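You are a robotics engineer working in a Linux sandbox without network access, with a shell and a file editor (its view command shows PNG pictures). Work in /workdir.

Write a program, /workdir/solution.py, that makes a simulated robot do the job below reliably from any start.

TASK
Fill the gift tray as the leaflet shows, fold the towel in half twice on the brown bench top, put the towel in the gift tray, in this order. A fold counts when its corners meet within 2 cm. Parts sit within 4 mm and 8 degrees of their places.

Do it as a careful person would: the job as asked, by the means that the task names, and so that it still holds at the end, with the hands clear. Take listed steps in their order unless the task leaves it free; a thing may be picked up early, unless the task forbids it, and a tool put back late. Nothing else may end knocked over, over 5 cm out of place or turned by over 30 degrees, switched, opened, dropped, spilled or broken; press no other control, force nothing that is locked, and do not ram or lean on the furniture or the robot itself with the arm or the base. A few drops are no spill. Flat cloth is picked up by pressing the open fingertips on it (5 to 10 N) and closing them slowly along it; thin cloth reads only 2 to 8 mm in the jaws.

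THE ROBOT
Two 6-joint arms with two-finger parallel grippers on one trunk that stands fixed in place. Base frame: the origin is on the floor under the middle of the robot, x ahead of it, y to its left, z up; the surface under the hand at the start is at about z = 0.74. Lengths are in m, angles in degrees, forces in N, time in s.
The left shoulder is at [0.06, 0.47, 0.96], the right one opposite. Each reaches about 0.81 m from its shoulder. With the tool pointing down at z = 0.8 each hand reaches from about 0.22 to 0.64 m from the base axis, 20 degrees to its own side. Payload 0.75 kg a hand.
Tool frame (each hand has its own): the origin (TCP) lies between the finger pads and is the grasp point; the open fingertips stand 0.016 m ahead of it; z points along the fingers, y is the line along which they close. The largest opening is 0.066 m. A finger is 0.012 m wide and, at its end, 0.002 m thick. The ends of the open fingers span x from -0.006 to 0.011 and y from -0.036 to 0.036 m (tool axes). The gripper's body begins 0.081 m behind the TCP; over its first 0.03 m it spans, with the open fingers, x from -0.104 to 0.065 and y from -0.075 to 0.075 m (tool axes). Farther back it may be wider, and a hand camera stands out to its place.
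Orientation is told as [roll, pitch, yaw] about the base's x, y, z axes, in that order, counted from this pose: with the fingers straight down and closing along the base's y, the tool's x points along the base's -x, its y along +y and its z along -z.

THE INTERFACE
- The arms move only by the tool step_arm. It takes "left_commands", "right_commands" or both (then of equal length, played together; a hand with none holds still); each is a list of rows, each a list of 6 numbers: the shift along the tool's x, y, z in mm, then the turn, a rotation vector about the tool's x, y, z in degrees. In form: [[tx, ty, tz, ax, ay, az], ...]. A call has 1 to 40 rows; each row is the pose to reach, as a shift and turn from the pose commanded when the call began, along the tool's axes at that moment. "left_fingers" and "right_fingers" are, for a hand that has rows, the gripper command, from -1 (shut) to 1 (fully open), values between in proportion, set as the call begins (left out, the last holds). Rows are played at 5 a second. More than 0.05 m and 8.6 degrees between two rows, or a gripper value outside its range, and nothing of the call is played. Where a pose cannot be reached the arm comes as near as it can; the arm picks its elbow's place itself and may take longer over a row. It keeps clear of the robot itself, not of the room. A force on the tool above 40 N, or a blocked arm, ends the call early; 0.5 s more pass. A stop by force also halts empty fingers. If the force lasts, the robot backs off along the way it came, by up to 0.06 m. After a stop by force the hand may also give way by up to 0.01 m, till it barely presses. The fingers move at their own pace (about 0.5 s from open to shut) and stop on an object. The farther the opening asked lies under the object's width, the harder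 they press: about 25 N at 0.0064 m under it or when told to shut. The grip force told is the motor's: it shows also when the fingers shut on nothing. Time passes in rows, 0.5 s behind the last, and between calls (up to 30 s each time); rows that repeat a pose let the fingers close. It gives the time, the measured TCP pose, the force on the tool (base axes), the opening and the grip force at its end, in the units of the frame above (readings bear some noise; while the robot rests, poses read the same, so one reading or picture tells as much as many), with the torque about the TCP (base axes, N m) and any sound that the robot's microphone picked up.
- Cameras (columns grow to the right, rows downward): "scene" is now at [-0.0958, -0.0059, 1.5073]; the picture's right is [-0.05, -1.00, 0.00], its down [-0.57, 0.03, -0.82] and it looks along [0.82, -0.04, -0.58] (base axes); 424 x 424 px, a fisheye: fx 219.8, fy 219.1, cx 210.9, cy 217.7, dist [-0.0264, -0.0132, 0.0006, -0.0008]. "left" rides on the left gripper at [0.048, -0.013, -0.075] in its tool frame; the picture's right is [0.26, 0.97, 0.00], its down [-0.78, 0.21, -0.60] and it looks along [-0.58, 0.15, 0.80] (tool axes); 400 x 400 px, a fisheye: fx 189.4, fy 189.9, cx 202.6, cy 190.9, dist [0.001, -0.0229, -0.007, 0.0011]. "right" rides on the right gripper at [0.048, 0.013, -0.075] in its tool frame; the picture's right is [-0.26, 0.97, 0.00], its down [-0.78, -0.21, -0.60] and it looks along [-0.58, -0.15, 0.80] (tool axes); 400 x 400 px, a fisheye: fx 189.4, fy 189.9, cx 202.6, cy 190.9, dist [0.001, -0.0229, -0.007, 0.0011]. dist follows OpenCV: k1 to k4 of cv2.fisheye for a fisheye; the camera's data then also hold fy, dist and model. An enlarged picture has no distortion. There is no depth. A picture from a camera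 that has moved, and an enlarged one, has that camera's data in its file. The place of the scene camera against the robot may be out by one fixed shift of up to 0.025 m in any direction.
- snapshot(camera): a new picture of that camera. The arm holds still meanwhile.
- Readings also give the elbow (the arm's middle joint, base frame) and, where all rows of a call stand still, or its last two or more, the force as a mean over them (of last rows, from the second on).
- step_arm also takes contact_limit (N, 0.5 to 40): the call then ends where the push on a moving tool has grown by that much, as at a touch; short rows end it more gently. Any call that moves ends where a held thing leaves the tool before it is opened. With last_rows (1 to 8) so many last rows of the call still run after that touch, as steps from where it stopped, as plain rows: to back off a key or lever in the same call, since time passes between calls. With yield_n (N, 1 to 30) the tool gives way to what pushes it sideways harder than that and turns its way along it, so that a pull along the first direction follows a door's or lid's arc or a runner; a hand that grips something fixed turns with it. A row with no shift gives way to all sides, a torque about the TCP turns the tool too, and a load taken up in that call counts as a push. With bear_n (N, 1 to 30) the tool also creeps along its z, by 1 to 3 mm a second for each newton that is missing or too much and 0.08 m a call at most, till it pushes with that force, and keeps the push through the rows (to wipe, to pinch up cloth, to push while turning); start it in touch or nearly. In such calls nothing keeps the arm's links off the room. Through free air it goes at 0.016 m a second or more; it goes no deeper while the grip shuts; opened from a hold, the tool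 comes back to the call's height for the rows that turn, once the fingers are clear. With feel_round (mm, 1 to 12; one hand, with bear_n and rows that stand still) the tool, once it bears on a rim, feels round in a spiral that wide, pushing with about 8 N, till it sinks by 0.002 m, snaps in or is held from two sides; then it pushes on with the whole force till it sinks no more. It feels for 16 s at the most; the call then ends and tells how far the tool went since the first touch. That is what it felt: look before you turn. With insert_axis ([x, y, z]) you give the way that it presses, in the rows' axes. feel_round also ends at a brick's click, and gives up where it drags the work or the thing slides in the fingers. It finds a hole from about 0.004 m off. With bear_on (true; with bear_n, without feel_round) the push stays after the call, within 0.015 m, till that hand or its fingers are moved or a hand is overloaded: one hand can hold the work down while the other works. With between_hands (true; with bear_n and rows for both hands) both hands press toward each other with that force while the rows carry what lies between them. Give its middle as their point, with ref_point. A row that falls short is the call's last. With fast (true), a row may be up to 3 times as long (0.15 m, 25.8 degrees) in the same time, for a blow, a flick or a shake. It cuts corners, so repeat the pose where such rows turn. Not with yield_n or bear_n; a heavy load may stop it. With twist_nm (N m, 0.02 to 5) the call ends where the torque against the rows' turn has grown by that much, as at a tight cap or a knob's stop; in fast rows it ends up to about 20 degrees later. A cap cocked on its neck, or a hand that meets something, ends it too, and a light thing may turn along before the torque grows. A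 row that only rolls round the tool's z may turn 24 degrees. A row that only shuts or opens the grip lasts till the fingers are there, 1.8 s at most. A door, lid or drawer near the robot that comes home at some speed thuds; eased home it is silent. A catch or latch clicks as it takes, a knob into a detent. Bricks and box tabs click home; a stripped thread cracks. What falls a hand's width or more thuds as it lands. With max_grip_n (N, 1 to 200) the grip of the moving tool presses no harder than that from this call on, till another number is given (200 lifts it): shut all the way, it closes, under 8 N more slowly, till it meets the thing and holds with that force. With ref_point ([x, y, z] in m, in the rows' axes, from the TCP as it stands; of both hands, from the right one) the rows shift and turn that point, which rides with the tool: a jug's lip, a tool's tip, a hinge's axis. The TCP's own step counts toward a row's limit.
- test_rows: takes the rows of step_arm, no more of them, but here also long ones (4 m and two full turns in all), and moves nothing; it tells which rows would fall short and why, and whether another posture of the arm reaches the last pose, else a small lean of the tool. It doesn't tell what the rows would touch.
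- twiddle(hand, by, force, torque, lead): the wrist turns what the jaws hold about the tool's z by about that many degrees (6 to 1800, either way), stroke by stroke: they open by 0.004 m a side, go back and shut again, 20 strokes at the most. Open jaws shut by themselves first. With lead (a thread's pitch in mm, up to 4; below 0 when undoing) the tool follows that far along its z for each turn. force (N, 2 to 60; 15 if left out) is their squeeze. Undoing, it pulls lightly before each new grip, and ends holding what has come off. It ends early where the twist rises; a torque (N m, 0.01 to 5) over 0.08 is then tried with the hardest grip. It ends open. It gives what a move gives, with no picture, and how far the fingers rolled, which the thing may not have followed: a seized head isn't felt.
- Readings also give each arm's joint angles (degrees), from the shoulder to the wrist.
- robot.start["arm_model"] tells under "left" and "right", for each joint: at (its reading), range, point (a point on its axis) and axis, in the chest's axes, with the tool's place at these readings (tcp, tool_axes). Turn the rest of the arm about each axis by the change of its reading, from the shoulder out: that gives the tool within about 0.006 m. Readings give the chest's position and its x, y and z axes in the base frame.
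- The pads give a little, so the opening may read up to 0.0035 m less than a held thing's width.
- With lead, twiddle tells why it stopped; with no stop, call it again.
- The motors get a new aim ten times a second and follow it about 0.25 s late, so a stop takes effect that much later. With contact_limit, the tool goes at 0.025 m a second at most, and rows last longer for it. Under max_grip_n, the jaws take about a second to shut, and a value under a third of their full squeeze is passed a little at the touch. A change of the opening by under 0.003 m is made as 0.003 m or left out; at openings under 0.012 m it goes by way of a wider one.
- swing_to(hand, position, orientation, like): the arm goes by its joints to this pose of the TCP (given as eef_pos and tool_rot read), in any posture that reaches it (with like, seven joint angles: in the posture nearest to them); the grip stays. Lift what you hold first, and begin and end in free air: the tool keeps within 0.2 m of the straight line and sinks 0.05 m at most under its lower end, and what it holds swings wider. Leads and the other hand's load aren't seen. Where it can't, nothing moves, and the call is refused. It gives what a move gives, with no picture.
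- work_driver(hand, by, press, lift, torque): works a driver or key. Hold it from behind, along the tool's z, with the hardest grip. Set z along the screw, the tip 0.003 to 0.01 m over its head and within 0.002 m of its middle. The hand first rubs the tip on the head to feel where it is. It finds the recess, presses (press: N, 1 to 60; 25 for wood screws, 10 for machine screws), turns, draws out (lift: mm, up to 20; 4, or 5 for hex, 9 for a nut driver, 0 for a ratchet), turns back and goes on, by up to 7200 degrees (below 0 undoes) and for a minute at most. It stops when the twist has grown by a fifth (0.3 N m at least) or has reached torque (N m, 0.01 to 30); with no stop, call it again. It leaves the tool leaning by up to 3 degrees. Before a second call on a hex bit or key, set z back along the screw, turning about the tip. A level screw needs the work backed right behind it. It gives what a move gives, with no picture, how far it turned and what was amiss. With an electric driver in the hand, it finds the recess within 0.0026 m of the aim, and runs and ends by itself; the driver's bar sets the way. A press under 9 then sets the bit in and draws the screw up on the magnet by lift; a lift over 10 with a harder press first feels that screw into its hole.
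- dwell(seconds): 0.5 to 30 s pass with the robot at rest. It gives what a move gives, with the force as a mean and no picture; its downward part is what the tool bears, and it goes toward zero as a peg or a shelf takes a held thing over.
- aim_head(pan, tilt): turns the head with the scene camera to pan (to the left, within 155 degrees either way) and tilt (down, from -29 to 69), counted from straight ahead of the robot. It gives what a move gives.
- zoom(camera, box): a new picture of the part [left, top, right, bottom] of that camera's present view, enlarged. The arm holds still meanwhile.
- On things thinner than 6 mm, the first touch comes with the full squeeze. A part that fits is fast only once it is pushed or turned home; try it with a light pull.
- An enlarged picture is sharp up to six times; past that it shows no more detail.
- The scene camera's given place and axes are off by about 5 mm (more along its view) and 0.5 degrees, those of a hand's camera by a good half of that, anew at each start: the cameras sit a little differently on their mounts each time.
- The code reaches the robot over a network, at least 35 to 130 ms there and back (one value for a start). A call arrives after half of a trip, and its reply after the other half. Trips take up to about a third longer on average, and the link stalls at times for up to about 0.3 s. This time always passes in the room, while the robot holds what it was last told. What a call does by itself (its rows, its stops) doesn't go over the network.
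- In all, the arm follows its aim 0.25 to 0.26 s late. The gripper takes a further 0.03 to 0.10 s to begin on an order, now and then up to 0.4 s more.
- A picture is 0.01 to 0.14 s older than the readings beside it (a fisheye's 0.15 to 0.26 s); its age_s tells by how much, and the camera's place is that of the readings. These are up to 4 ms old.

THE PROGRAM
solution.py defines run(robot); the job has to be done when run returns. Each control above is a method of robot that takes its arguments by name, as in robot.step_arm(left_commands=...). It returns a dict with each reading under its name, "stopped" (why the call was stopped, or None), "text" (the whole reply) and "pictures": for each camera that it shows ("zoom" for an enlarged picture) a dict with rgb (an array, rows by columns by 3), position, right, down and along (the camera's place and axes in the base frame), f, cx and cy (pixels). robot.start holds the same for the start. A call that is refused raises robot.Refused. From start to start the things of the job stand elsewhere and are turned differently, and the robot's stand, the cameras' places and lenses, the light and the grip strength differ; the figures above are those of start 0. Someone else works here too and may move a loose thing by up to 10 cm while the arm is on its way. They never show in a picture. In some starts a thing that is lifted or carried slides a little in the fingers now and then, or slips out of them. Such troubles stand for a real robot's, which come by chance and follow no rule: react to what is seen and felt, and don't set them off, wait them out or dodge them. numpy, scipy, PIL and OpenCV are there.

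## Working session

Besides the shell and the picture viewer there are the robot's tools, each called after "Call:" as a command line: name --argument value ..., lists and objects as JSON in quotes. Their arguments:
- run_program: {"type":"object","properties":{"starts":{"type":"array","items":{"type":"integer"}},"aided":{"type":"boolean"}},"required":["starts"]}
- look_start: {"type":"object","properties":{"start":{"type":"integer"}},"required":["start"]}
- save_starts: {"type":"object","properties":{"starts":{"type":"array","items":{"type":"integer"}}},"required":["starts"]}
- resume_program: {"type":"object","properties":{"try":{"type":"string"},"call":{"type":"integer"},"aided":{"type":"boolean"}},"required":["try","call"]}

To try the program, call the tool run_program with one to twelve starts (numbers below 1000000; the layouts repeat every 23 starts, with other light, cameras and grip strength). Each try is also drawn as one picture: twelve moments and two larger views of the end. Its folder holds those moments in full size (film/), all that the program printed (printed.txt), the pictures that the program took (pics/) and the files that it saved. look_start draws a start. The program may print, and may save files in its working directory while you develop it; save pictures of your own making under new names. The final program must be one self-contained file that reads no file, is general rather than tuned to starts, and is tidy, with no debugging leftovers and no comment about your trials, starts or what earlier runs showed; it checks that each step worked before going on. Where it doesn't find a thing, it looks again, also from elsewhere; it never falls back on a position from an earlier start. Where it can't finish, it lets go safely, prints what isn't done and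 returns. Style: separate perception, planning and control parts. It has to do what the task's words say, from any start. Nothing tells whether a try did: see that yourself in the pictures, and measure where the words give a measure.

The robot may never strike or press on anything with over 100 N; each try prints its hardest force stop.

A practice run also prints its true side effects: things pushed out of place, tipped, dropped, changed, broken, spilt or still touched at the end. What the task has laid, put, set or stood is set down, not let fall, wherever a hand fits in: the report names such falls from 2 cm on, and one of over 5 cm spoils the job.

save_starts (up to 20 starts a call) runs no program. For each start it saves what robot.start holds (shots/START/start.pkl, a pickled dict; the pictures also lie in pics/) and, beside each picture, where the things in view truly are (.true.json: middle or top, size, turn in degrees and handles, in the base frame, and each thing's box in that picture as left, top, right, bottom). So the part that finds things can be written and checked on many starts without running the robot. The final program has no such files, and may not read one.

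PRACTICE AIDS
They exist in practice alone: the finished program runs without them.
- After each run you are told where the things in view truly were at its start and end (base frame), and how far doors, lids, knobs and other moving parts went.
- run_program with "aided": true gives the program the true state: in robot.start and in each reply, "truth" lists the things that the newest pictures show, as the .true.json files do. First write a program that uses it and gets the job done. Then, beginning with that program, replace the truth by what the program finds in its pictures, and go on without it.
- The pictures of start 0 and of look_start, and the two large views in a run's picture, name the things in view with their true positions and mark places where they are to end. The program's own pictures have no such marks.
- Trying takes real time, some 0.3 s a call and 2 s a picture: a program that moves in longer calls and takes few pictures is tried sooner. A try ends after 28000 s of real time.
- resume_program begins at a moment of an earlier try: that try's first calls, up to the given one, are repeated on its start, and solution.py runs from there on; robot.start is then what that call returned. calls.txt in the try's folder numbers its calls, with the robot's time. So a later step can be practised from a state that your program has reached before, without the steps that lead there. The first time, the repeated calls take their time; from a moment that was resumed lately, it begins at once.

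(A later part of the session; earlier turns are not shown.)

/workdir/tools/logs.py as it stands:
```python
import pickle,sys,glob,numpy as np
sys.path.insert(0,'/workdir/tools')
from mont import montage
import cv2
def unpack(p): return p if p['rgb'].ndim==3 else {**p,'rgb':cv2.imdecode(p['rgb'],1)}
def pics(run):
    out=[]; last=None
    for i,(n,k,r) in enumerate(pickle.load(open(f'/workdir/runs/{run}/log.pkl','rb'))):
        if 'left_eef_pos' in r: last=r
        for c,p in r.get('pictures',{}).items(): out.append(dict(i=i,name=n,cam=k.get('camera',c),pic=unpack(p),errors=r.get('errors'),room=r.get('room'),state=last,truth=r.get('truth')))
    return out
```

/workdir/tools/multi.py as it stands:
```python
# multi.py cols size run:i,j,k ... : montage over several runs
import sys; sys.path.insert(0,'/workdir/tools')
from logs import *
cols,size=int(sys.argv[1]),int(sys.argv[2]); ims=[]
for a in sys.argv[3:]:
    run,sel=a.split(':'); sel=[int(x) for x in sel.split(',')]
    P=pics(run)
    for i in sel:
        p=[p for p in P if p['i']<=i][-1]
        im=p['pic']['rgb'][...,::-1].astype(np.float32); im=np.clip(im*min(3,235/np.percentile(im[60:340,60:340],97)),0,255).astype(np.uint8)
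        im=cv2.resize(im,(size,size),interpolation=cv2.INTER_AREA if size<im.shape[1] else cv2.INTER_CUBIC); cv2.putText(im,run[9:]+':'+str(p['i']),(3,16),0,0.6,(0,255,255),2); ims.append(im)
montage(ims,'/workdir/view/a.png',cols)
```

```bash
cd /workdir && for s in 50 68; do grep -B4 -A12 "a layer of the towel slipped" runs/092_start$s/notes.txt | grep -E "nipped|  at|towel \[|slipped" | cut -c1-170 | head -7; done; python3 tools/multi.py 3 460 092_start67:311,315,323
```

```text
[349 681s] STAT nipped 48 c2 [454, -68, 3] c1 [33, 216, 5] c3 [0, -8, 5] c4 [32, 205, 22] tips [[229, 225, 10], [40, 203, 9]] [0.0043, 0.0051] gaps [11, 8, 218, 215, 226,
[350 688s]   at [(15, 0.0039, [385, 19, 97]), (22, 0.0043, [502, 158, 94])]
[351 694s]   at [(15, 0.0039, [330, 96, 9]), (22, 0.0043, [439, 251, 8])]
[354 701s]   at [(15, 0.0328, [310, 94, 93]), (33, 0.0331, [436, 268, 98])]
[354 701s] Setback: a layer of the towel slipped from the fingers.
[360 717s]    towel [[282, 94, 3], [461, -71, 3], [468, -76, 6], [275, 87, 13]]
[365 730s]    towel [[282, 94, 3], [461, -71, 3], [468, -76, 6], [275, 87, 13]]
[363 673s] STAT nipped 65 c2 [491, -66, 3] c1 [28, 215, 14] c3 [1, -12, 3] c4 [15, 208, 46] tips [[221, 225, 17], [27, 207, 13]] [0.0048, 0.0065] gaps [15, 12, 217, 220, 
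[364 680s]   at [(19, 0.0041, [400, -9, 93]), (27, 0.0044, [473, 161, 94])]
[365 686s]   at [(17, 0.0041, [315, 46, 12]), (28, 0.0044, [381, 229, 17])]
[368 693s]   at [(18, 0.0332, [302, 40, 100]), (35, 0.0333, [375, 243, 106])]
[368 693s] Setback: a layer of the towel slipped from the fingers.
[374 708s]    towel [[276, 41, 14], [498, -67, 3], [508, -71, 3], [283, 29, 23]]
[378 719s]    towel [[276, 41, 14], [498, -67, 3], [508, -71, 3], [283, 29, 23]]
```

View /workdir/view/a.png

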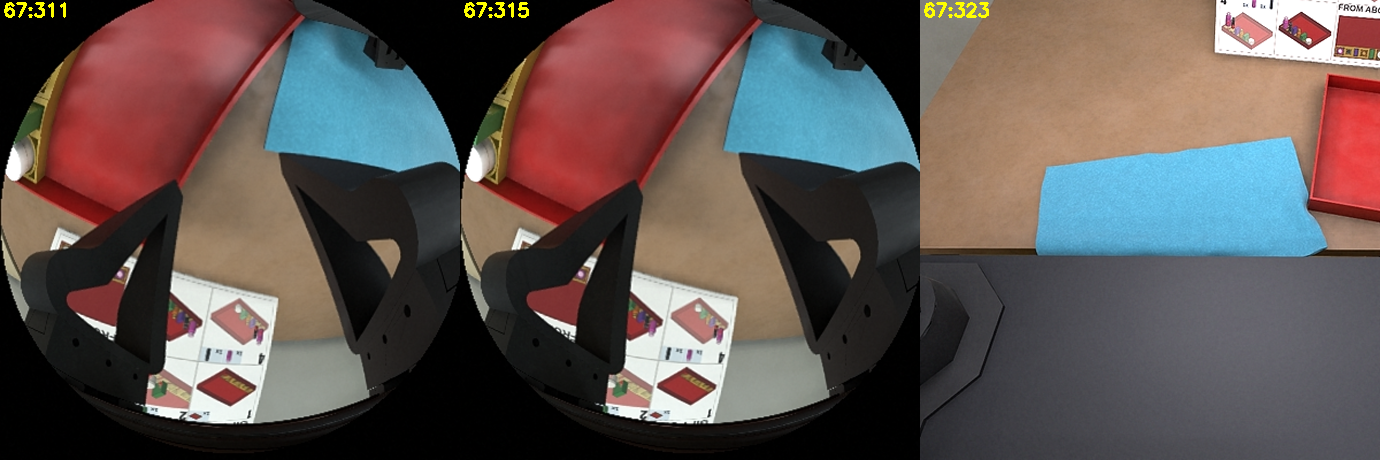

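```bash
cd /workdir && wc -l src/* && cat src/55_cloth_plans.py
```

```text
    15 src/00_head.py
   127 src/10_geometry.py
   401 src/20_models.py
   364 src/30_perception.py
    72 src/35_calibration.py
   210 src/37_cloth.py
   319 src/50_planning.py
   365 src/55_cloth_plans.py
   191 src/60_control.py
   130 src/62_cloth_hands.py
   182 src/65_looking.py
   297 src/70_filling.py
   261 src/75_folding.py
    17 src/90_run.py
     4 src/98_resume.py
   150 src/99_dev.py
  3105 total


# ======================================================================================
# Planning: holding and carrying cloth
# ======================================================================================

FINGERTIPS = np.array([[0.010, 0.0, 0.016], [-0.004, 0.0, 0.018]])


@dataclass
class Hold:
    """Where the fingertips are, and the bearing of the ridge of cloth between them.

    The inner finger is on the ridge's left, and is the higher one if the fingers `slant`.
    To get within reach the tool may lean on top of that; if `strict`, only along the ridge.
    With `flip` the hand is turned half round.
    """
    point: np.ndarray
    ridge: float
    slant: float = 0.0
    strict: bool = False
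    flip: bool = False

    @property
    def inward(self):
        return heading(self.ridge + np.pi / 2)

    def moved(self, shift):
        return dataclasses.replace(self, point=self.point + shift)

    def opened(self, width):
        """The hold once the jaws have opened by `width` while the inner finger stayed put."""
        return self.moved(-width / 2 * self.inward)


@dataclass
class Pinch:
    """A way to take a corner with one finger inside it and one outside.

    Each stage gives how far inside the corner the outer finger is, the opening, and how much
    higher the inner finger stands. The hand comes down at the first stage, after a `run_up` under
    layers that overhang. In the others the outer finger rolls a stack up against the inner one,
    which pins it. Jaws that shut to less than `least` do not have all the layers.
    """
    stages: tuple
    thickness: float = 0.0
    least: float = 0.0012
    run_up: float = 0.0
    flip: bool = False

    @property
    def opening(self):
        return self.stages[0][1]

    def hold(self, corner, inward, stage=0):
        depth, opening, rise = self.stages[stage]
        slant = np.arcsin(rise / opening)
        return Hold(corner + (depth + opening / 2 * np.cos(slant)) * heading(inward) + rise / 2 * UP,
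                    inward - np.pi / 2, slant, True, self.flip)

    def cost(self, room, hand, corner, inward):
        """The mean cost of the first and the last stage."""
        return holds_cost(room, *({hand: self.hold(corner, inward, stage)} for stage in (0, -1))) / 2


ONE_LAYER = Pinch(((-0.012, 0.046, 0.0032),))
CREASE = Pinch(((-0.014, 0.054, 0.0038),), thickness=0.006, flip=True)
TWO_LAYERS = Pinch(((-0.006, 0.066, 0.007), (0.010, 0.050, 0.005), (0.026, 0.034, 0.005),
                    (0.042, 0.018, 0.005)), thickness=0.006, least=0.0041, flip=True)
FOUR_LAYERS = Pinch(((0.0, 0.066, 0.027), (0.0, 0.066, 0.0135), (0.016, 0.050, 0.0105),
                     (0.030, 0.036, 0.0105), (0.045, 0.022, 0.0105)), least=0.0077, run_up=0.018)
RELEASE_OPENINGS = (0.018, 0.033)


def tips_of(tool):
    """The point under the middle of the fingertips, level with their lowest end."""
    tips = apply(tool, FINGERTIPS)
    return np.r_[tips[:, :2].mean(0), tips[:, 2].min()]


def on_tips(point, axes):
    return frame(point - tips_of(frame(axes=axes)), axes)


def body_gap(room, hand, joints):
    """The gap of an arm that holds cloth; the robot wants extra room over its own stand."""
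    tool = room.calibration.tool(hand, joints)
    x, _, z = apply(tool, HAND_BODY).T
    return min(room.arm_gap(hand, joints, HAND_BODY), np.maximum(x - 0.185, z - 0.83).min(),
               room.thing_gap(apply(tool, FINGER_ENDS), [TRAY]))


def plan_hold(room, hand, hold):
    """The least strained tool pose for a hold, and its cost, which is inf if there is none."""
    radial = bearing(hold.point - CHAINS[hand].shoulder)
    height = hold.point[2] - BENCH_Z
    ridge = hold.ridge + np.pi * hold.flip - radial
    slanting = rotation(hold.slant * heading(hold.ridge))
    best = None, np.inf
    for swerve in [ridge] if hold.strict else np.radians([0, 30, -30, 60, -60, 90]):
        extra = 0.0 if hold.strict else 0.05 * swerve ** 2
        if best[1] < extra + 0.25:
            break
        options = []
        for lean in np.radians(np.arange(-45, 47 + 35 * ramp(height, 0.04, 0.11), 3.0)):
            pose = on_tips(hold.point, slanting @ tool_axes(radial + swerve, lean, ridge - swerve))
            joints = room.calibration.joints(hand, pose)
            reach = CHAINS[hand].margin(joints)
            if reach > 0.03:
                options.append((extra + 0.2 * lean ** 2 + 4 * max(0.0, 0.35 - reach) ** 2
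                                + 30 * max(0.0, 0.1 - reach), pose, joints))
        for cost, pose, joints in sorted(options, key=lambda option: option[0]):
            if cost < best[1]:
                gap = body_gap(room, hand, joints)
                cost += 60 * max(0.0, 0.022 - gap) if gap > 0.005 else np.inf
                best = min(best, (pose, cost), key=lambda option: option[1])
    return best


def released(key):
    return {hand: hold.opened(RELEASE_OPENINGS[-1]) for hand, hold in key.items()}


def holds_cost(room, *keys):
    """The summed cost of keys, each with a hold for one hand or both; inf if a wrist must unwind."""
    total, rolls = 0.0, {}
    for hand, hold in itertools.chain(*(key.items() for key in keys)):
        pose, cost = plan_hold(room, hand, hold)
        if pose is None:
            return np.inf
        roll = room.calibration.joints(hand, pose)[5]
        if abs(roll - rolls.get(hand, roll)) > np.pi:
            return np.inf
        total, rolls[hand] = total + cost, roll
    return total


def plan_sweep(room, tools, keys, step):
    """For each hand, rows of joint angles from its tool pose through its holds, or None.

    The hands pass their holds at the same moments. Between two holds a tool goes straight,
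    unless that is out of reach; then the arm goes by its joints.
    """
    ways = {hand: [tools[hand], *(plan_hold(room, hand, key[hand])[0] for key in keys)]
            for hand in keys[0]}
    if any(pose is None for way in ways.values() for pose in way):
        return None
    moves = np.array([[difference(b, a) for a, b in itertools.pairwise(way)] for way in ways.values()])
    marks = np.r_[0.0, np.cumsum((np.linalg.norm(moves[..., :3], axis=2) + 1e-6
                                  + 0.15 * np.linalg.norm(moves[..., 3:], axis=2)).max(0))]
    stations = np.interp(eased(int(marks[-1] / step) + 2) * marks[-1], marks, np.arange(len(marks)))
    paths = {hand: [] for hand in ways}
    for (hand, way), index in itertools.product(ways.items(), range(len(keys))):
        shares = stations[(stations > index) & (stations <= index + 1)] - index
        change = difference(way[index + 1], way[index])
        start, end = (room.calibration.joints(hand, pose) for pose in way[index:index + 2])
        rows = [room.calibration.joints(hand, nudged(way[index], share * change)) for share in shares]
        if (min(map(CHAINS[hand].margin, [end, *rows])) < 0.02
                or np.abs(np.diff([start, *rows, end], axis=0)).max() > 0.5):
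            rows = [start + share * (end - start) for share in shares]
        paths[hand] += rows
    return paths


# ======================================================================================
# Planning: the two folds and the way into the tray
# ======================================================================================

HEM_SPREAD = 0.110

# The first fold, as (ahead, height) of the hands from where the lower short edge is laid:
# the towel hangs, that edge is dragged till it trails, half of the towel is laid down, and
# the other half is brought back over it.
HANGING = (-0.09, 0.505)
LAYING = ((-0.07, 0.465), (0.0, 0.458), (0.07, 0.45), (0.16, 0.345), (0.26, 0.229))
LIFTING = ((0.16, 0.345), (0.06, 0.46))
LAYING_LEAD = frame([-0.005, -0.028, 0.0], about_z(0.07))
RETURNING = ((0.17, 0.195), (0.10, 0.12), (0.05, 0.06), (0.025, 0.02))

# Each hand lands this far ahead and to the left of that. The second fold pushes the inner
# layer out at both its ends alike if the first lays that layer a little to the right.
LANDING = {"left": (0.008, -0.022), "right": (-0.003, 0.002)}

# The second fold, as (aside, height, turn, slant) from the square's right side.
RAISING = ((0.185, 0.05, -35, 0), (0.16, 0.08, -18, 10), (0.125, 0.095, 0, 25))
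LOWERING = ((0.087, 0.082, 15, 35), (0.056, 0.055, 30, 35), (0.035, 0.026, 40, 30))
SIDE_INSET, SIDE_SPAN = 0.028, 0.19

# The stroke that smooths the top layer toward its corner, as (ahead of the corner, height).
STROKE = ((0.098, 0.07), (0.098, 0.04), (0.088, 0.018), (0.0, 0.018), (-0.012, 0.04), (-0.012, 0.09))

# For each hand, the square's corners that it takes and lands on, and the bearings into them.
TAKEN = {"right": (0, -np.pi / 4), "left": (3, -3 * np.pi / 4)}
MET = {"right": (1, np.pi / 4), "left": (2, 3 * np.pi / 4)}
SIDE_PINCHES = {"right": TWO_LAYERS, "left": CREASE}

# The packet is scooped up across its loose corners and trails from there, askew of its long
# sides. It is pulled in over the tray's end wall, as (short of the goal, height, slant).
LOWEST_CORNER, GRIP_INSET = np.array([[0.002, 0.008, 0.0], [0.052, 0.049, 0.0]])
SCOOPING, TRAILING = np.radians([39.0, 14.0])
CARRYING_HEIGHT = 0.39
LEAVING = ((0.005, 0.05, 25), (0.03, 0.14, 25), (0.05, 0.28, 15), (0.03, CARRYING_HEIGHT, 0))
BAY_HALF = np.array([0.088, 0.156])
ENTERING = ((0.30, CARRYING_HEIGHT, -20), (0.30, 0.26, -35), (0.29, 0.225, -35), (0.25, 0.21, -35),
            (0.19, 0.185, -30), (0.12, 0.135, -20), (0.06, 0.085, -10), (-0.005, 0.05, 0),
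            (0.0, 0.015, 5))


def hem_holds(site, ahead, height):
    """Both hands at the corners of a short edge, `ahead` of a site along its x."""
    return {hand: Hold(apply(site, [ahead, SIDE[hand] * HEM_SPREAD, height]),
                       yaw_of(site) - np.pi / 2 - SIDE[hand] * np.pi / 4) for hand in HANDS}


def landing_holds(hem, ahead, height):
    """Each hand `ahead` of its corner of a short edge that lies on the bench."""
    return {hand: dataclasses.replace(hold, point=corner + about_z(hem.facing) @ [
        ahead + LANDING[hand][0], LANDING[hand][1], height])
            for (hand, hold), corner in zip(hem_holds(hem.site, ahead, height).items(), (hem.start, hem.end))}


def side_holds(square, span, aside, height, turn, slant):
    """Both hands, `span` apart, on the square's left side, which is `aside` of its right side."""
    side = square.right_side
    yaw, turn = yaw_of(side), np.radians(turn)
    return {"right": Hold(apply(side, [SIDE_INSET, aside - 0.002, height]), yaw - turn, np.radians(slant)),
            "left": Hold(apply(side, [SIDE_INSET + span, aside, height]), yaw + turn)}


def stroke_holds(square):
    side = square.right_side
    return [{"right": Hold(apply(side, [ahead, 0.028, height]), yaw_of(side) - np.radians(65))}
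            for ahead, height in STROKE]


def turning_holds(start, goal, share):
    """Both hands on the square's diagonal, when it has gone a share of the way between two poses."""
    change = difference(goal, start)
    pose = nudged(start, share * change)
    reach = 0.075 + 0.002 * share
    return {hand: Hold(apply(pose, [SIDE[hand] * reach, SIDE[hand] * reach, 0.0]),
                       bearing(start[:3, 3] - CHAINS[hand].shoulder) + (share - 0.5) * change[5])
            for hand in HANDS}


def trailing_hold(point, tail, short, height, slant):
    """The hold on a packet that trails toward the bearing `tail`, `short` of a point."""
    return {"right": Hold(point + short * heading(tail) + height * UP,
                          tail - TRAILING + SCOOPING - np.pi / 2, np.radians(slant))}


def scoop_line(corner, yaw):
    """Where and toward which bearing the fingers take a packet's near right corner."""
    return corner + about_z(yaw) @ LOWEST_CORNER, yaw + SCOOPING


def square_at(pose):
    return Sheet(apply(pose, np.array([[-1, 1, 0], [-1, -1, 0], [1, -1, 0], [1, 1, 0]]) * [*SQUARE, 0] / 2))


def crowding(room, square):
    """The cost of a square's nearness to the things on the bench and to its edge."""
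    rim = np.vstack([between(a, b, 9) for a, b in zip(square.corners, np.roll(square.corners, 1, axis=0))])
    return 60 * (max(0.0, 0.03 - room.thing_gap(rim + 0.01 * UP))
                 + max(0.0, room.bench_edge + 0.022 - rim[:, 0].min()))


def site_cost(room, site):
    """The cost of finishing the first fold once the towel's lower edge lies at this site."""
    return (crowding(room, square_at(site @ frame([SQUARE[0] / 2, 0.0, 0.0])))
            + holds_cost(room, hem_holds(site, *RETURNING[0]), hem_holds(site, *RETURNING[-1]),
                         released(hem_holds(site, *RETURNING[-1]))))


def plan_site(room):
    """Where the towel's lower edge is best laid, given that it may land a little off."""
    def cost(site):
        return (holds_cost(room, hem_holds(site, LAYING[-1][0] - 0.03, LAYING[-1][1]))
                + sum(site_cost(room, shifted(site, [error, error, 0.0])) for error in (0.01, -0.01)) / 2)

    near = max(0.30, room.bench_edge + 0.035)
    return min((frame([near + np.sin(turn) * TOWEL_WIDTH / 2, y, BENCH_Z], about_z(turn))
                for turn in np.radians([20, 12]) for y in (0.06, 0.04, 0.08)), key=cost)


def square_cost(room, square, limit=np.inf):
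    """The cost of folding a square where it lies and of taking the packet up; inf from `limit` on."""
    def parts():
        yield crowding(room, square)
        for hand, (index, inward) in TAKEN.items():
            yield 2 * SIDE_PINCHES[hand].cost(room, hand, square.corners[index], square.yaw + inward)
        landing = side_holds(square, SIDE_SPAN, *LOWERING[-1])
        yield holds_cost(room, landing, released(landing)) / 2
        yield FOUR_LAYERS.cost(room, "right", *scoop_line(square.corners[1], square.yaw))

    total = 0.0
    for part in parts():
        total += part
        if total >= limit:
            return np.inf
    return total


def plan_square(room):
    """The pose in which the square is best folded again, or None."""
    best, least = None, np.inf
    for yaw, y, x in itertools.product(np.radians([58, 50, 66, 42]), (0.04, 0.06, 0.02, 0.08, 0.1), (0.0, 0.02)):
        pose = (frame([x + max(0.275, room.bench_edge + 0.025), y, BENCH_Z], about_z(yaw))
                @ frame([SQUARE[0] / 2, -SQUARE[1] / 2, 0.0]))
        cost = square_cost(room, square_at(pose), least)
        if cost < least:
            best, least = pose, cost
    return best


def plan_drag(room, hem):
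    """The hold to which the left hand drags a hem's start, and where its end will lie; or None.

    The flat end of the towel swings round, so that its long edge points away from the rest.
    """
    anchor, best, least = hem.start + 0.25 * heading(hem.facing), None, np.inf
    for x, y, turn in itertools.product((0.235, 0.265, 0.295), np.arange(-0.08, 0.11, 0.03), (0.0, 0.5)):
        point = np.array([x, y, BENCH_Z])
        way = bearing(point - anchor) + np.pi / 2
        drag = Hold(point + 0.02 * UP, way - np.pi / 4 - turn)
        pose, cost = plan_hold(room, "left", drag)
        cost += 0.3 * np.linalg.norm(point - hem.start) + 0.1 * turn
        if cost < least:
            crowded = room.beside("left", room.calibration.joints("left", pose))
            cost += holds_cost(crowded, *({"right": ONE_LAYER.hold(
                point + 0.23 * heading(way + error) + height * UP, way + error + 0.75 * np.pi)}
                for error, height in ((-0.1, 0.0), (0.1, 0.0), (0.0, 0.1))))
        if cost < least:
            best, least = (drag, Hem(point, point + 0.23 * heading(way))), cost
    return best


@dataclass
class Entry:
    """A way into the tray: the grip ends at `goal`, and the packet trails toward `tail`."""
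    goal: np.ndarray
    tail: float

    @property
    def keys(self):
        return [trailing_hold(self.goal, self.tail, *key) for key in ENTERING]


def bay_excess(room, points):
    """How far the farthest of the points lies outside the tray's empty bay."""
    return float((np.abs(apply(inverse(room.poses[TRAY]), points) - TRAY.BAY)[:, :2] - BAY_HALF).max())


def plan_entry(room):
    """The best way to take the packet into the tray, or None."""
    best, least = None, np.inf
    for end in (-1, 1):
        bay = levelled(room.poses[TRAY] @ frame(TRAY.BAY, about_z(end * np.pi / 2)))
        entry = Entry(apply(bay, GRIP_INSET - [0.122, 0.073, 0.0]), yaw_of(bay) + TRAILING)
        hanging = entry.goal + ENTERING[0][0] * heading(entry.tail) + np.vstack(
            [0.05 * circle(8) + height * UP for height in (0.07, 0.15, 0.22)])
        cost = 100 * max(0.0, 0.02 - room.gap(hanging, [TRAY, *PARTS])) + holds_cost(room, *entry.keys)
        if cost < least:
            best, least = entry, cost
    return best
```

```bash
cd /workdir && cat src/62_cloth_hands.py src/75_folding.py
```

```text
class ClothHands:
    """Pinches cloth up, carries it and lets it go."""

    def __init__(self, place):
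        self.place, self.room, self.arms = place, place.room, place.arms
        self.level, self.shut = dict.fromkeys(HANDS, 0.0), set()

    def tips(self, hand):
        return tips_of(self.arms.tool(hand))

    def holds(self, hand, pinch=ONE_LAYER):
        return hand in self.shut and self.arms.opening(hand) > pinch.least

    def pose(self, hand, hold):
        pose = plan_hold(self.place.room_for(hand), hand, hold)[0]
        if pose is None:
            raise Setback(f"the {hand} hand does not reach the towel")
        return pose

    def hover(self, hand, hold, opening, height):
        """Brings the open hand over a hold, leaning further if that is too high for it."""
        pose = shifted(self.pose(hand, hold), height * UP)
        if self.room.reach(hand, pose) < 0.05 or body_gap(
                self.place.room_for(hand), hand, self.room.calibration.joints(hand, pose)) < 0.02:
            pose = self.pose(hand, hold.moved(height * UP))
        self.place.travel(hand, pose, opening)

    def ease_off(self, hand, height, opening):
        """Lifts a hand that has pressed. Pressing leaves its command in doubt, which a swing mends."""
        self.glide({hand: shifted(self.arms.tool(hand), height * UP)}, 0.008, {hand: opening})
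        self.arms.swing(hand, self.arms.tool(hand))

    def press(self, hand, hold, pinch):
        """Presses the open fingertips on the cloth and the bench, and notes at what level that is."""
        pose = self.pose(hand, hold)
        aim = shifted(pose, 0.002 * unit((CHAINS[hand].shoulder - hold.point) * [1.0, 1.0, 0.0]))
        outside = -pinch.run_up * hold.inward
        self.arms.sink(hand, shifted(aim, outside), (0.04 + pinch.thickness,))
        for attempt in range(3):
            self.arms.sink(hand, shifted(aim, outside), (0.022 + pinch.thickness, 0.007 + pinch.thickness / 2))
            if pinch.run_up:
                self.arms.sink(hand, aim, (0.002,))
            self.arms.press(hand, pinch.opening, 6.5)
            drift = (self.arms.tool(hand) - pose)[:3, 3] @ hold.inward
            note("  pressed", hand, 1000 * drift, 1000 * (self.tips(hand) - hold.point), "tilt", np.degrees(np.arccos(-pose[2, 2])), "reach", np.degrees(self.room.reach(hand, pose)))
            if abs(drift) < 0.006 or attempt == 2:
                break
            self.ease_off(hand, 0.03, pinch.opening)
            aim = shifted(aim, -0.8 * drift * hold.inward)
        self.level[hand] = float(np.clip((self.arms.tool(hand) - pose)[2, 3], -0.005, 0.001))

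    def scoop(self, hand, holds, pinch):
        """Slides the pressing fingers from the first of a pinch's stages through the others."""
        axes = self.arms.tool(hand)[:3, :3]
        poses = [on_tips(hold.point, rotation((hold.slant - holds[0].slant) * heading(hold.ridge)) @ axes)
                 for hold in holds]
        for (before, pose), (_, opening, _), hold in zip(itertools.pairwise(poses), pinch.stages[1:], holds[1:]):
            with contextlib.suppress(Slip):
                self.arms.press(hand, opening, 4.5, self.arms.tool(hand) @ inverse(before) @ pose)
            note("  slid", hand, (1000 * (self.tips(hand) - hold.point) @ about_z(hold.ridge)).round(), self.arms.readings[f"{hand}_force"])

    def take(self, hand, pinch, corner, inward):
        """Pinches up a corner and returns the hold on it; unless all its layers came, it lets go."""
        holds = [pinch.hold(corner, inward, stage) for stage in range(len(pinch.stages))]
        self.press(hand, holds[0], pinch)
        self.scoop(hand, holds, pinch)
        self.shut.add(hand)
        self.arms.press(hand, 0.0, 6.5, max_grip_n=40)
        note("  pinched", hand, self.arms.opening(hand))
        self.ease_off(hand, 0.014, 0.0)
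        taken = dataclasses.replace(holds[0], point=self.tips(hand), slant=0.0)
        if not self.holds(hand, pinch):
            self.let_go({hand: taken})
            raise Setback(f"the {hand} hand did not get hold of the towel")
        return taken

    def lift(self, taken, keys, pinch):
        """Carries what was taken through the keys, and back if the right hand loses a layer."""
        self.carry(keys, 0.012)
        if not self.holds("right", pinch):
            self.sweep([*keys[-2::-1], taken], 0.012)
            self.let_go(taken)
            raise Setback("a layer of the towel slipped from the fingers")

    def sweep(self, keys, step=0.015):
        """Takes the hands through their holds."""
        room = self.place.room_for(*keys[0]) if len(keys[0]) == 1 else self.room
        paths = plan_sweep(room, {hand: self.arms.tool(hand) for hand in keys[0]}, keys, step)
        if paths is None:
            raise Setback("the hands cannot take the towel that way")
        self.arms.follow(paths)
        note("  at", [(round(np.degrees(min(map(CHAINS[h].margin, paths[h])))), self.arms.opening(h), (1000 * (self.tips(h) - [0, 0, BENCH_Z])).round().astype(int).tolist()) for h in paths])

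    def carry(self, keys, step=0.015):
        self.sweep(keys, step)
        if not all(map(self.holds, keys[0])):
            raise Setback("the towel slipped from the fingers")

    def glide(self, poses, step, openings=None):
        """Takes the hands straight to tool poses, or as near as they reach."""
        self.arms.follow({hand: [CHAINS[hand].limited(self.room.calibration.joints(hand, each))
                                 for each in pose_line(self.arms.tool(hand), pose, step)]
                          for hand, pose in poses.items()}, openings)

    def let_go(self, key):
        """Opens the hands by steps, their inner fingers staying put, so that the corners fall outward."""
        shut = {hand: self.arms.opening(hand) for hand in key}
        for opening in RELEASE_OPENINGS:
            opened = {hand: hold.opened(opening - shut[hand]) for hand, hold in key.items()}
            self.glide({hand: self.pose(hand, hold) for hand, hold in opened.items()}, 0.004,
                       dict.fromkeys(key, opening))
            self.shut -= set(key)
        self.sweep([{hand: hold.moved(lift * UP) for hand, hold in opened.items()}
                    for lift in (0.025, 0.09)], 0.012)

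    def stroke(self, keys):
        """Draws the nearly shut fingers of one hand through their holds."""
        self.arms.grip(dict.fromkeys(keys[0], 0.012))
        self.sweep(keys[:3], 0.008)
        self.sweep(keys[3:], 0.007)

    def put_down(self, hands):
        """Lowers the hands straight to the bench."""
        key = {}
        for hand in hands:
            point, across = self.tips(hand), self.arms.tool(hand)[:3, 1]
            key[hand] = Hold(np.r_[point[:2], BENCH_Z + 0.03], bearing(across) - np.pi / 2)
        self.sweep([key])


# ======================================================================================
# The job: folding the towel and laying it in the tray
# ======================================================================================

def found(corner):
    if corner is None:
        raise Setback("the towel's corner is not where it should be")
    return corner


class Folding:
    """Folds the towel in half twice and lays it in the tray."""

    def __init__(self, place):
        self.place, self.room, self.arms, self.eyes = place, place.room, place.arms, place.eyes
        self.hands = ClothHands(place)
        self.folds, self.turns, self.yaw, self.delivered = 0, 0, 0.0, False

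    def outline(self, around=None, height=0.004):
        """The towel's outline in a close view of these points, or of wherever it is."""
        if around is None:
            around = Outline(self.eyes.glance("scene")).points
        bounds = box_corners(np.min(around, axis=0) - [0.05, 0.05, 0.0],
                             np.max(around, axis=0) + [0.05, 0.05, 0.02])
        outline = Outline(self.eyes.close_up("scene", bounds), height)
        check_towel()
        return outline

    def hem_at(self, site):
        """The short edge that lies about at a site, or None."""
        around = apply(site, box_corners([-0.04, -0.17, 0.0], [0.15, 0.17, 0.0]))
        hems = [hem for hem in self.outline(around).hems()
                if np.linalg.norm(hem.middle - site[:3, 3]) < 0.12
                and abs(wrap(hem.facing - yaw_of(site))) < 0.6]
        note("hem", [(h.start[:2] * 1000, h.end[:2] * 1000, round(h.length, 3), round(np.degrees(h.facing))) for h in hems])
        return hems[0] if hems else None

    def outline_near(self, camera, point, height=0.004):
        view = (self.eyes.close_up(camera, point + 0.1 * circle(4)) if camera == "scene"
                else self.eyes.glance(camera))
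        check_towel()
        return Outline(view, height, point)

    def corner_near(self, camera, point, inward, doubt):
        """The corner of one layer that a camera sees within `doubt` of a point, or None."""
        corners = self.outline_near(camera, point).corners()
        note("corner", camera, point[:2] * 1000, round(np.degrees(inward)), [(c.point[:2] * 1000, round(np.degrees(c.inward)), round(np.degrees(c.skew))) for c in corners])
        return min((corner for corner in corners if np.linalg.norm(corner.point - point) < doubt
                    and abs(wrap(corner.inward - inward)) < 0.8),
                   key=lambda corner: np.linalg.norm(corner.point - point), default=None)

    def stack_near(self, camera, point, inward, height):
        """The place of a corner of several layers that a camera sees near a point, or None."""
        outline = self.outline_near(camera, point, height)
        corner = outline.stacked_corner(point, inward, 0.028)
        corner = outline.stacked_corner(point, inward, 0.045) if corner is None else corner
        note("corner stack", camera, point[:2] * 1000, corner if corner is None else corner[:2] * 1000)
        return corner

    def approach(self, hand, point, inward, height=0.07, doubt=0.03):
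        """Brings a hand over the corner of one layer that lies about at a point. Returns that corner."""
        self.hands.hover(hand, ONE_LAYER.hold(point, inward), ONE_LAYER.opening, height)
        return found(self.corner_near(hand, point, inward, doubt))

    def nip(self, hand, point, inward):
        """Takes the corner of one layer that lies about at a point."""
        self.hands.take(hand, ONE_LAYER, self.approach(hand, point, inward).point, inward)

    def nip_square(self, hand, square):
        """Takes the hand's corner of the square's left side. Returns the hold on it."""
        pinch, (index, inward) = SIDE_PINCHES[hand], TAKEN[hand]
        point, inward = square.corners[index], square.yaw + inward
        self.hands.hover(hand, pinch.hold(point, inward), pinch.opening, 0.07)
        return self.hands.take(hand, pinch, found(self.stack_near(hand, point, inward, 0.008)), inward)

    def take_hem(self, outline):
        """Takes a short edge by both its corners."""
        hems = outline.hems(whole=False)
        note("hems", [(h.start[:2] * 1000, h.end[:2] * 1000, round(h.length, 3), round(np.degrees(h.facing))) for h in hems])
        if not hems:
            raise Setback("no short edge of the towel lies open")
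        plan = plan_drag(self.room, hems[0])
        if plan is None:
            raise Setback("the hands cannot take the towel's short edge between them")
        drag, dragged = plan
        self.nip("left", hems[0].start, hems[0].facing - np.pi / 4)
        self.hands.carry([{"left": drag}], 0.012)
        for attempt in itertools.count():
            try:
                corner = self.approach("right", dragged.end, dragged.facing + np.pi / 4, 0.13, 0.1)
                return self.nip("right", corner.point, corner.inward)
            except Setback:
                if attempt or self.hands.holds("right"):
                    raise
                self.place.back_off("right")

    def hang(self, site):
        """Lifts the towel by its short edge till it hangs free over the site."""
        start = levelled(Hem(*map(self.hands.tips, HANDS)).site)
        change = difference(site, start)
        keys = [hem_holds(nudged(start, share * change + [0, aside, 0, 0, 0, 0]), 0.0, height)
                for share, aside, height in ((0.0, 0.03, 0.12), (0.25, 0.05, 0.25), (0.6, 0.04, 0.38))]
        self.hands.carry([*keys, hem_holds(site, *HANGING)], 0.018)

    def sight_hem(self, hem):
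        """The short edge on the bench as the hands' cameras see it, or None if it is tucked under."""
        ends = {"left": hem.start, "right": hem.end}
        for hand, end in ends.items():
            corner = self.corner_near(hand, end, hem.facing - SIDE[hand] * np.pi / 4, 0.025)
            ends[hand] = end if corner is None else corner.point
        return Hem(*ends.values())

    def lay_half(self, site):
        """Lays the lower half of the towel on the bench. Returns its short edge."""
        aim = site @ LAYING_LEAD
        self.hang(aim)
        for attempt in range(3):
            self.hands.carry([hem_holds(aim, *key) for key in LAYING])
            landed = self.hem_at(site)
            cost = np.inf if landed is None else site_cost(self.room, landed.site)
            note("site", site[:2, 3] * 1000, np.degrees(yaw_of(site)), "cost", cost, site_cost(self.room, site))
            if cost < site_cost(self.room, site) + 1.5 * 2 ** attempt:
                return landed
            before = aim
            if landed is not None:
                aim = nudged(aim, 0.8 * difference(site, landed.site))
            self.hands.carry([*(hem_holds(before, *key) for key in LIFTING), hem_holds(aim, *HANGING)])
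        raise Setback("the towel's lower edge does not come to lie where it can be folded")

    def fold_once(self, outline):
        """Lays half of the towel down and brings the other short edge onto its short edge."""
        site = plan_site(self.room)
        self.take_hem(outline)
        hem = self.lay_half(site)
        self.hands.carry([landing_holds(hem, *key) for key in RETURNING[:2]])
        hem = self.sight_hem(hem)
        self.hands.carry([landing_holds(hem, *key) for key in RETURNING[2:]], 0.012)
        stat(self, "land1", hem.facing)
        self.hands.let_go(landing_holds(hem, *RETURNING[-1]))
        self.folds, self.yaw = 1, hem.facing

    def turn(self, square, goal):
        """Slides the square to a pose under the fingertips of both hands, pressing harder each time."""
        def holds(share, lift):
            return {hand: hold.moved((self.hands.level[hand] + lift) * UP) for hand, hold
                    in turning_holds(square.pose, goal, share).items()}

        height = max(0.0, 0.007 - 0.003 * self.turns)
        for hand, hold in holds(0.0, height).items():
            self.hands.hover(hand, hold, 0.012, 0.05)
            self.arms.sink(hand, self.hands.pose(hand, hold), (0.025, 0.01, 0.0))
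        self.hands.sweep([holds(share, height) for share in (0.25, 0.5, 0.75, 1.0)], 0.008)
        self.turns, self.yaw = self.turns + 1, yaw_of(goal)
        self.hands.sweep([holds(1.0, lift) for lift in (0.03, 0.07)], 0.012)

    def sight_side(self, square):
        """Moves the square's right corners to where the hands' cameras see them; tells if both do."""
        seen = {index: self.stack_near(hand, square.corners[index], square.yaw + inward, 0.007)
                for hand, (index, inward) in MET.items()}
        for index, point in seen.items():
            square.corners[index] = square.corners[index] if point is None else point
        return seen[1] is not None

    def fold_again(self, square):
        """Brings the square's left side over to its right side."""
        taken = {hand: self.nip_square(hand, square) for hand in ("right", "left")}
        stat(self, "nipped", square.yaw)
        span = np.linalg.norm(self.hands.tips("left") - self.hands.tips("right")) + 0.002
        square = square.moved_to(square.pose @ frame([-0.005, 0.012, 0.0]))
        self.hands.lift(taken, [side_holds(square, span, *key) for key in RAISING], TWO_LAYERS)
        square = square.moved_to(square.pose @ frame([0.018, -0.008, 0.0]))
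        if not self.sight_side(square):
            square = square.moved_to(square.pose @ frame([0.0, -0.025, 0.0]))
            self.hands.carry([side_holds(square, span, *RAISING[-1])], 0.012)
            self.sight_side(square)
        stat(self, "raised", square.yaw)
        self.hands.carry([side_holds(square, span, *key) for key in LOWERING], 0.012)
        stat(self, "land2", square.yaw)
        landing = side_holds(square, span, *LOWERING[-1])
        self.hands.let_go({"right": landing["right"]})
        self.folds, self.yaw = 2, square.yaw
        stat(self, "free", square.yaw)
        self.hands.stroke(stroke_holds(square))
        self.hands.let_go({"left": landing["left"]})

    def deliver(self, packet):
        """Takes the packet by its loose corners and pulls it into the tray over an end wall."""
        self.eyes.find_tray()
        entry = plan_entry(self.room)
        if entry is None:
            raise Setback("the right hand cannot take the towel into the tray")
        note("entry", entry.goal[:2] * 1000, np.degrees(entry.tail))
        self.hands.hover("right", FOUR_LAYERS.hold(*scoop_line(packet.corners[1], packet.yaw)), FULL_OPENING, 0.08)
        corner = found(self.stack_near("right", packet.corners[1], packet.yaw + np.pi / 4, 0.009))
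        hold = self.hands.take("right", FOUR_LAYERS, *scoop_line(corner, packet.yaw))
        stat(self, "scooped", packet.yaw)
        leaving = [trailing_hold(np.r_[hold.point[:2], BENCH_Z], packet.yaw + TRAILING, *key) for key in LEAVING]
        self.hands.lift({"right": hold}, leaving[:2], FOUR_LAYERS)
        stat(self, "lifted", packet.yaw)
        self.hands.carry(leaving[2:])
        self.arms.follow({"right": joint_line("right", self.arms.joints("right"), self.room.calibration.joints(
            "right", self.hands.pose("right", entry.keys[0]["right"])), 0.015)})
        self.hands.carry(entry.keys[1:2])
        stat(self, "carried", entry.tail - TRAILING)
        self.hands.carry(entry.keys[2:], 0.014)
        stat(self, "land3", entry.tail - TRAILING)
        self.hands.let_go(entry.keys[-1])
        self.yaw = entry.tail - TRAILING

    def run(self):
        persist(self.work, self.recover, 6)

    def work(self):
        """Looks at the towel and takes the step that its shape calls for, till it lies in the tray."""
        for _ in range(10):
            self.place.park(*HANDS)
            outline = self.outline(height=0.004 + 0.005 * self.folds)
            sheet = outline.sheet(self.yaw)
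            note("SHAPE", self.folds, round(outline.area, 4), sheet and (sheet.corners[:, :2].ravel() * 1000, sheet.sides * 1000, round(np.degrees(sheet.yaw))))
            if self.folds == 2 and bay_excess(self.room, outline.points) < 0.03:
                stat(self, "end", self.yaw)
                note("bay", bay_excess(self.room, outline.points))
                self.delivered = True
                return
            if self.folds == 2 and sheet and sheet.fits(PACKET):
                stat(self, "packet", sheet.yaw)
                self.deliver(sheet)
            elif self.folds and sheet and sheet.fits(SQUARE):
                stat(self, "square", sheet.yaw)
                self.folds, goal = 1, plan_square(self.room)
                if goal is None:
                    raise Defeat("the bench has no room for the second fold")
                note("cost", square_cost(self.room, sheet), square_cost(self.room, square_at(goal)), 1000 * difference(sheet.pose, goal))
                if square_cost(self.room, sheet) < square_cost(self.room, square_at(goal)) + 0.8:
                    self.fold_again(sheet)
                else:
                    self.turn(sheet, goal)
            else:
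                if self.folds:
                    stat(self, "odd", self.yaw)
                    raise Defeat("odd shape")
                self.folds = 0
                self.fold_once(outline)
        raise Defeat("the towel does not come to lie as it should")

    def recover(self):
        """Lowers what the hands hold to the bench and lets it go."""
        holding = [hand for hand in HANDS if self.hands.holds(hand)]
        if holding:
            with contextlib.suppress(Setback):
                self.hands.put_down(holding)
        if self.hands.shut:
            self.arms.grip(dict.fromkeys(self.hands.shut, 0.04))
            self.hands.shut.clear()
        self.place.back_off(*HANDS)

    def undone(self):
        steps = ["fold the towel in half", "fold the towel in half again"][self.folds:]
        return steps if self.delivered else [*steps, "put the towel in the gift tray"]
```

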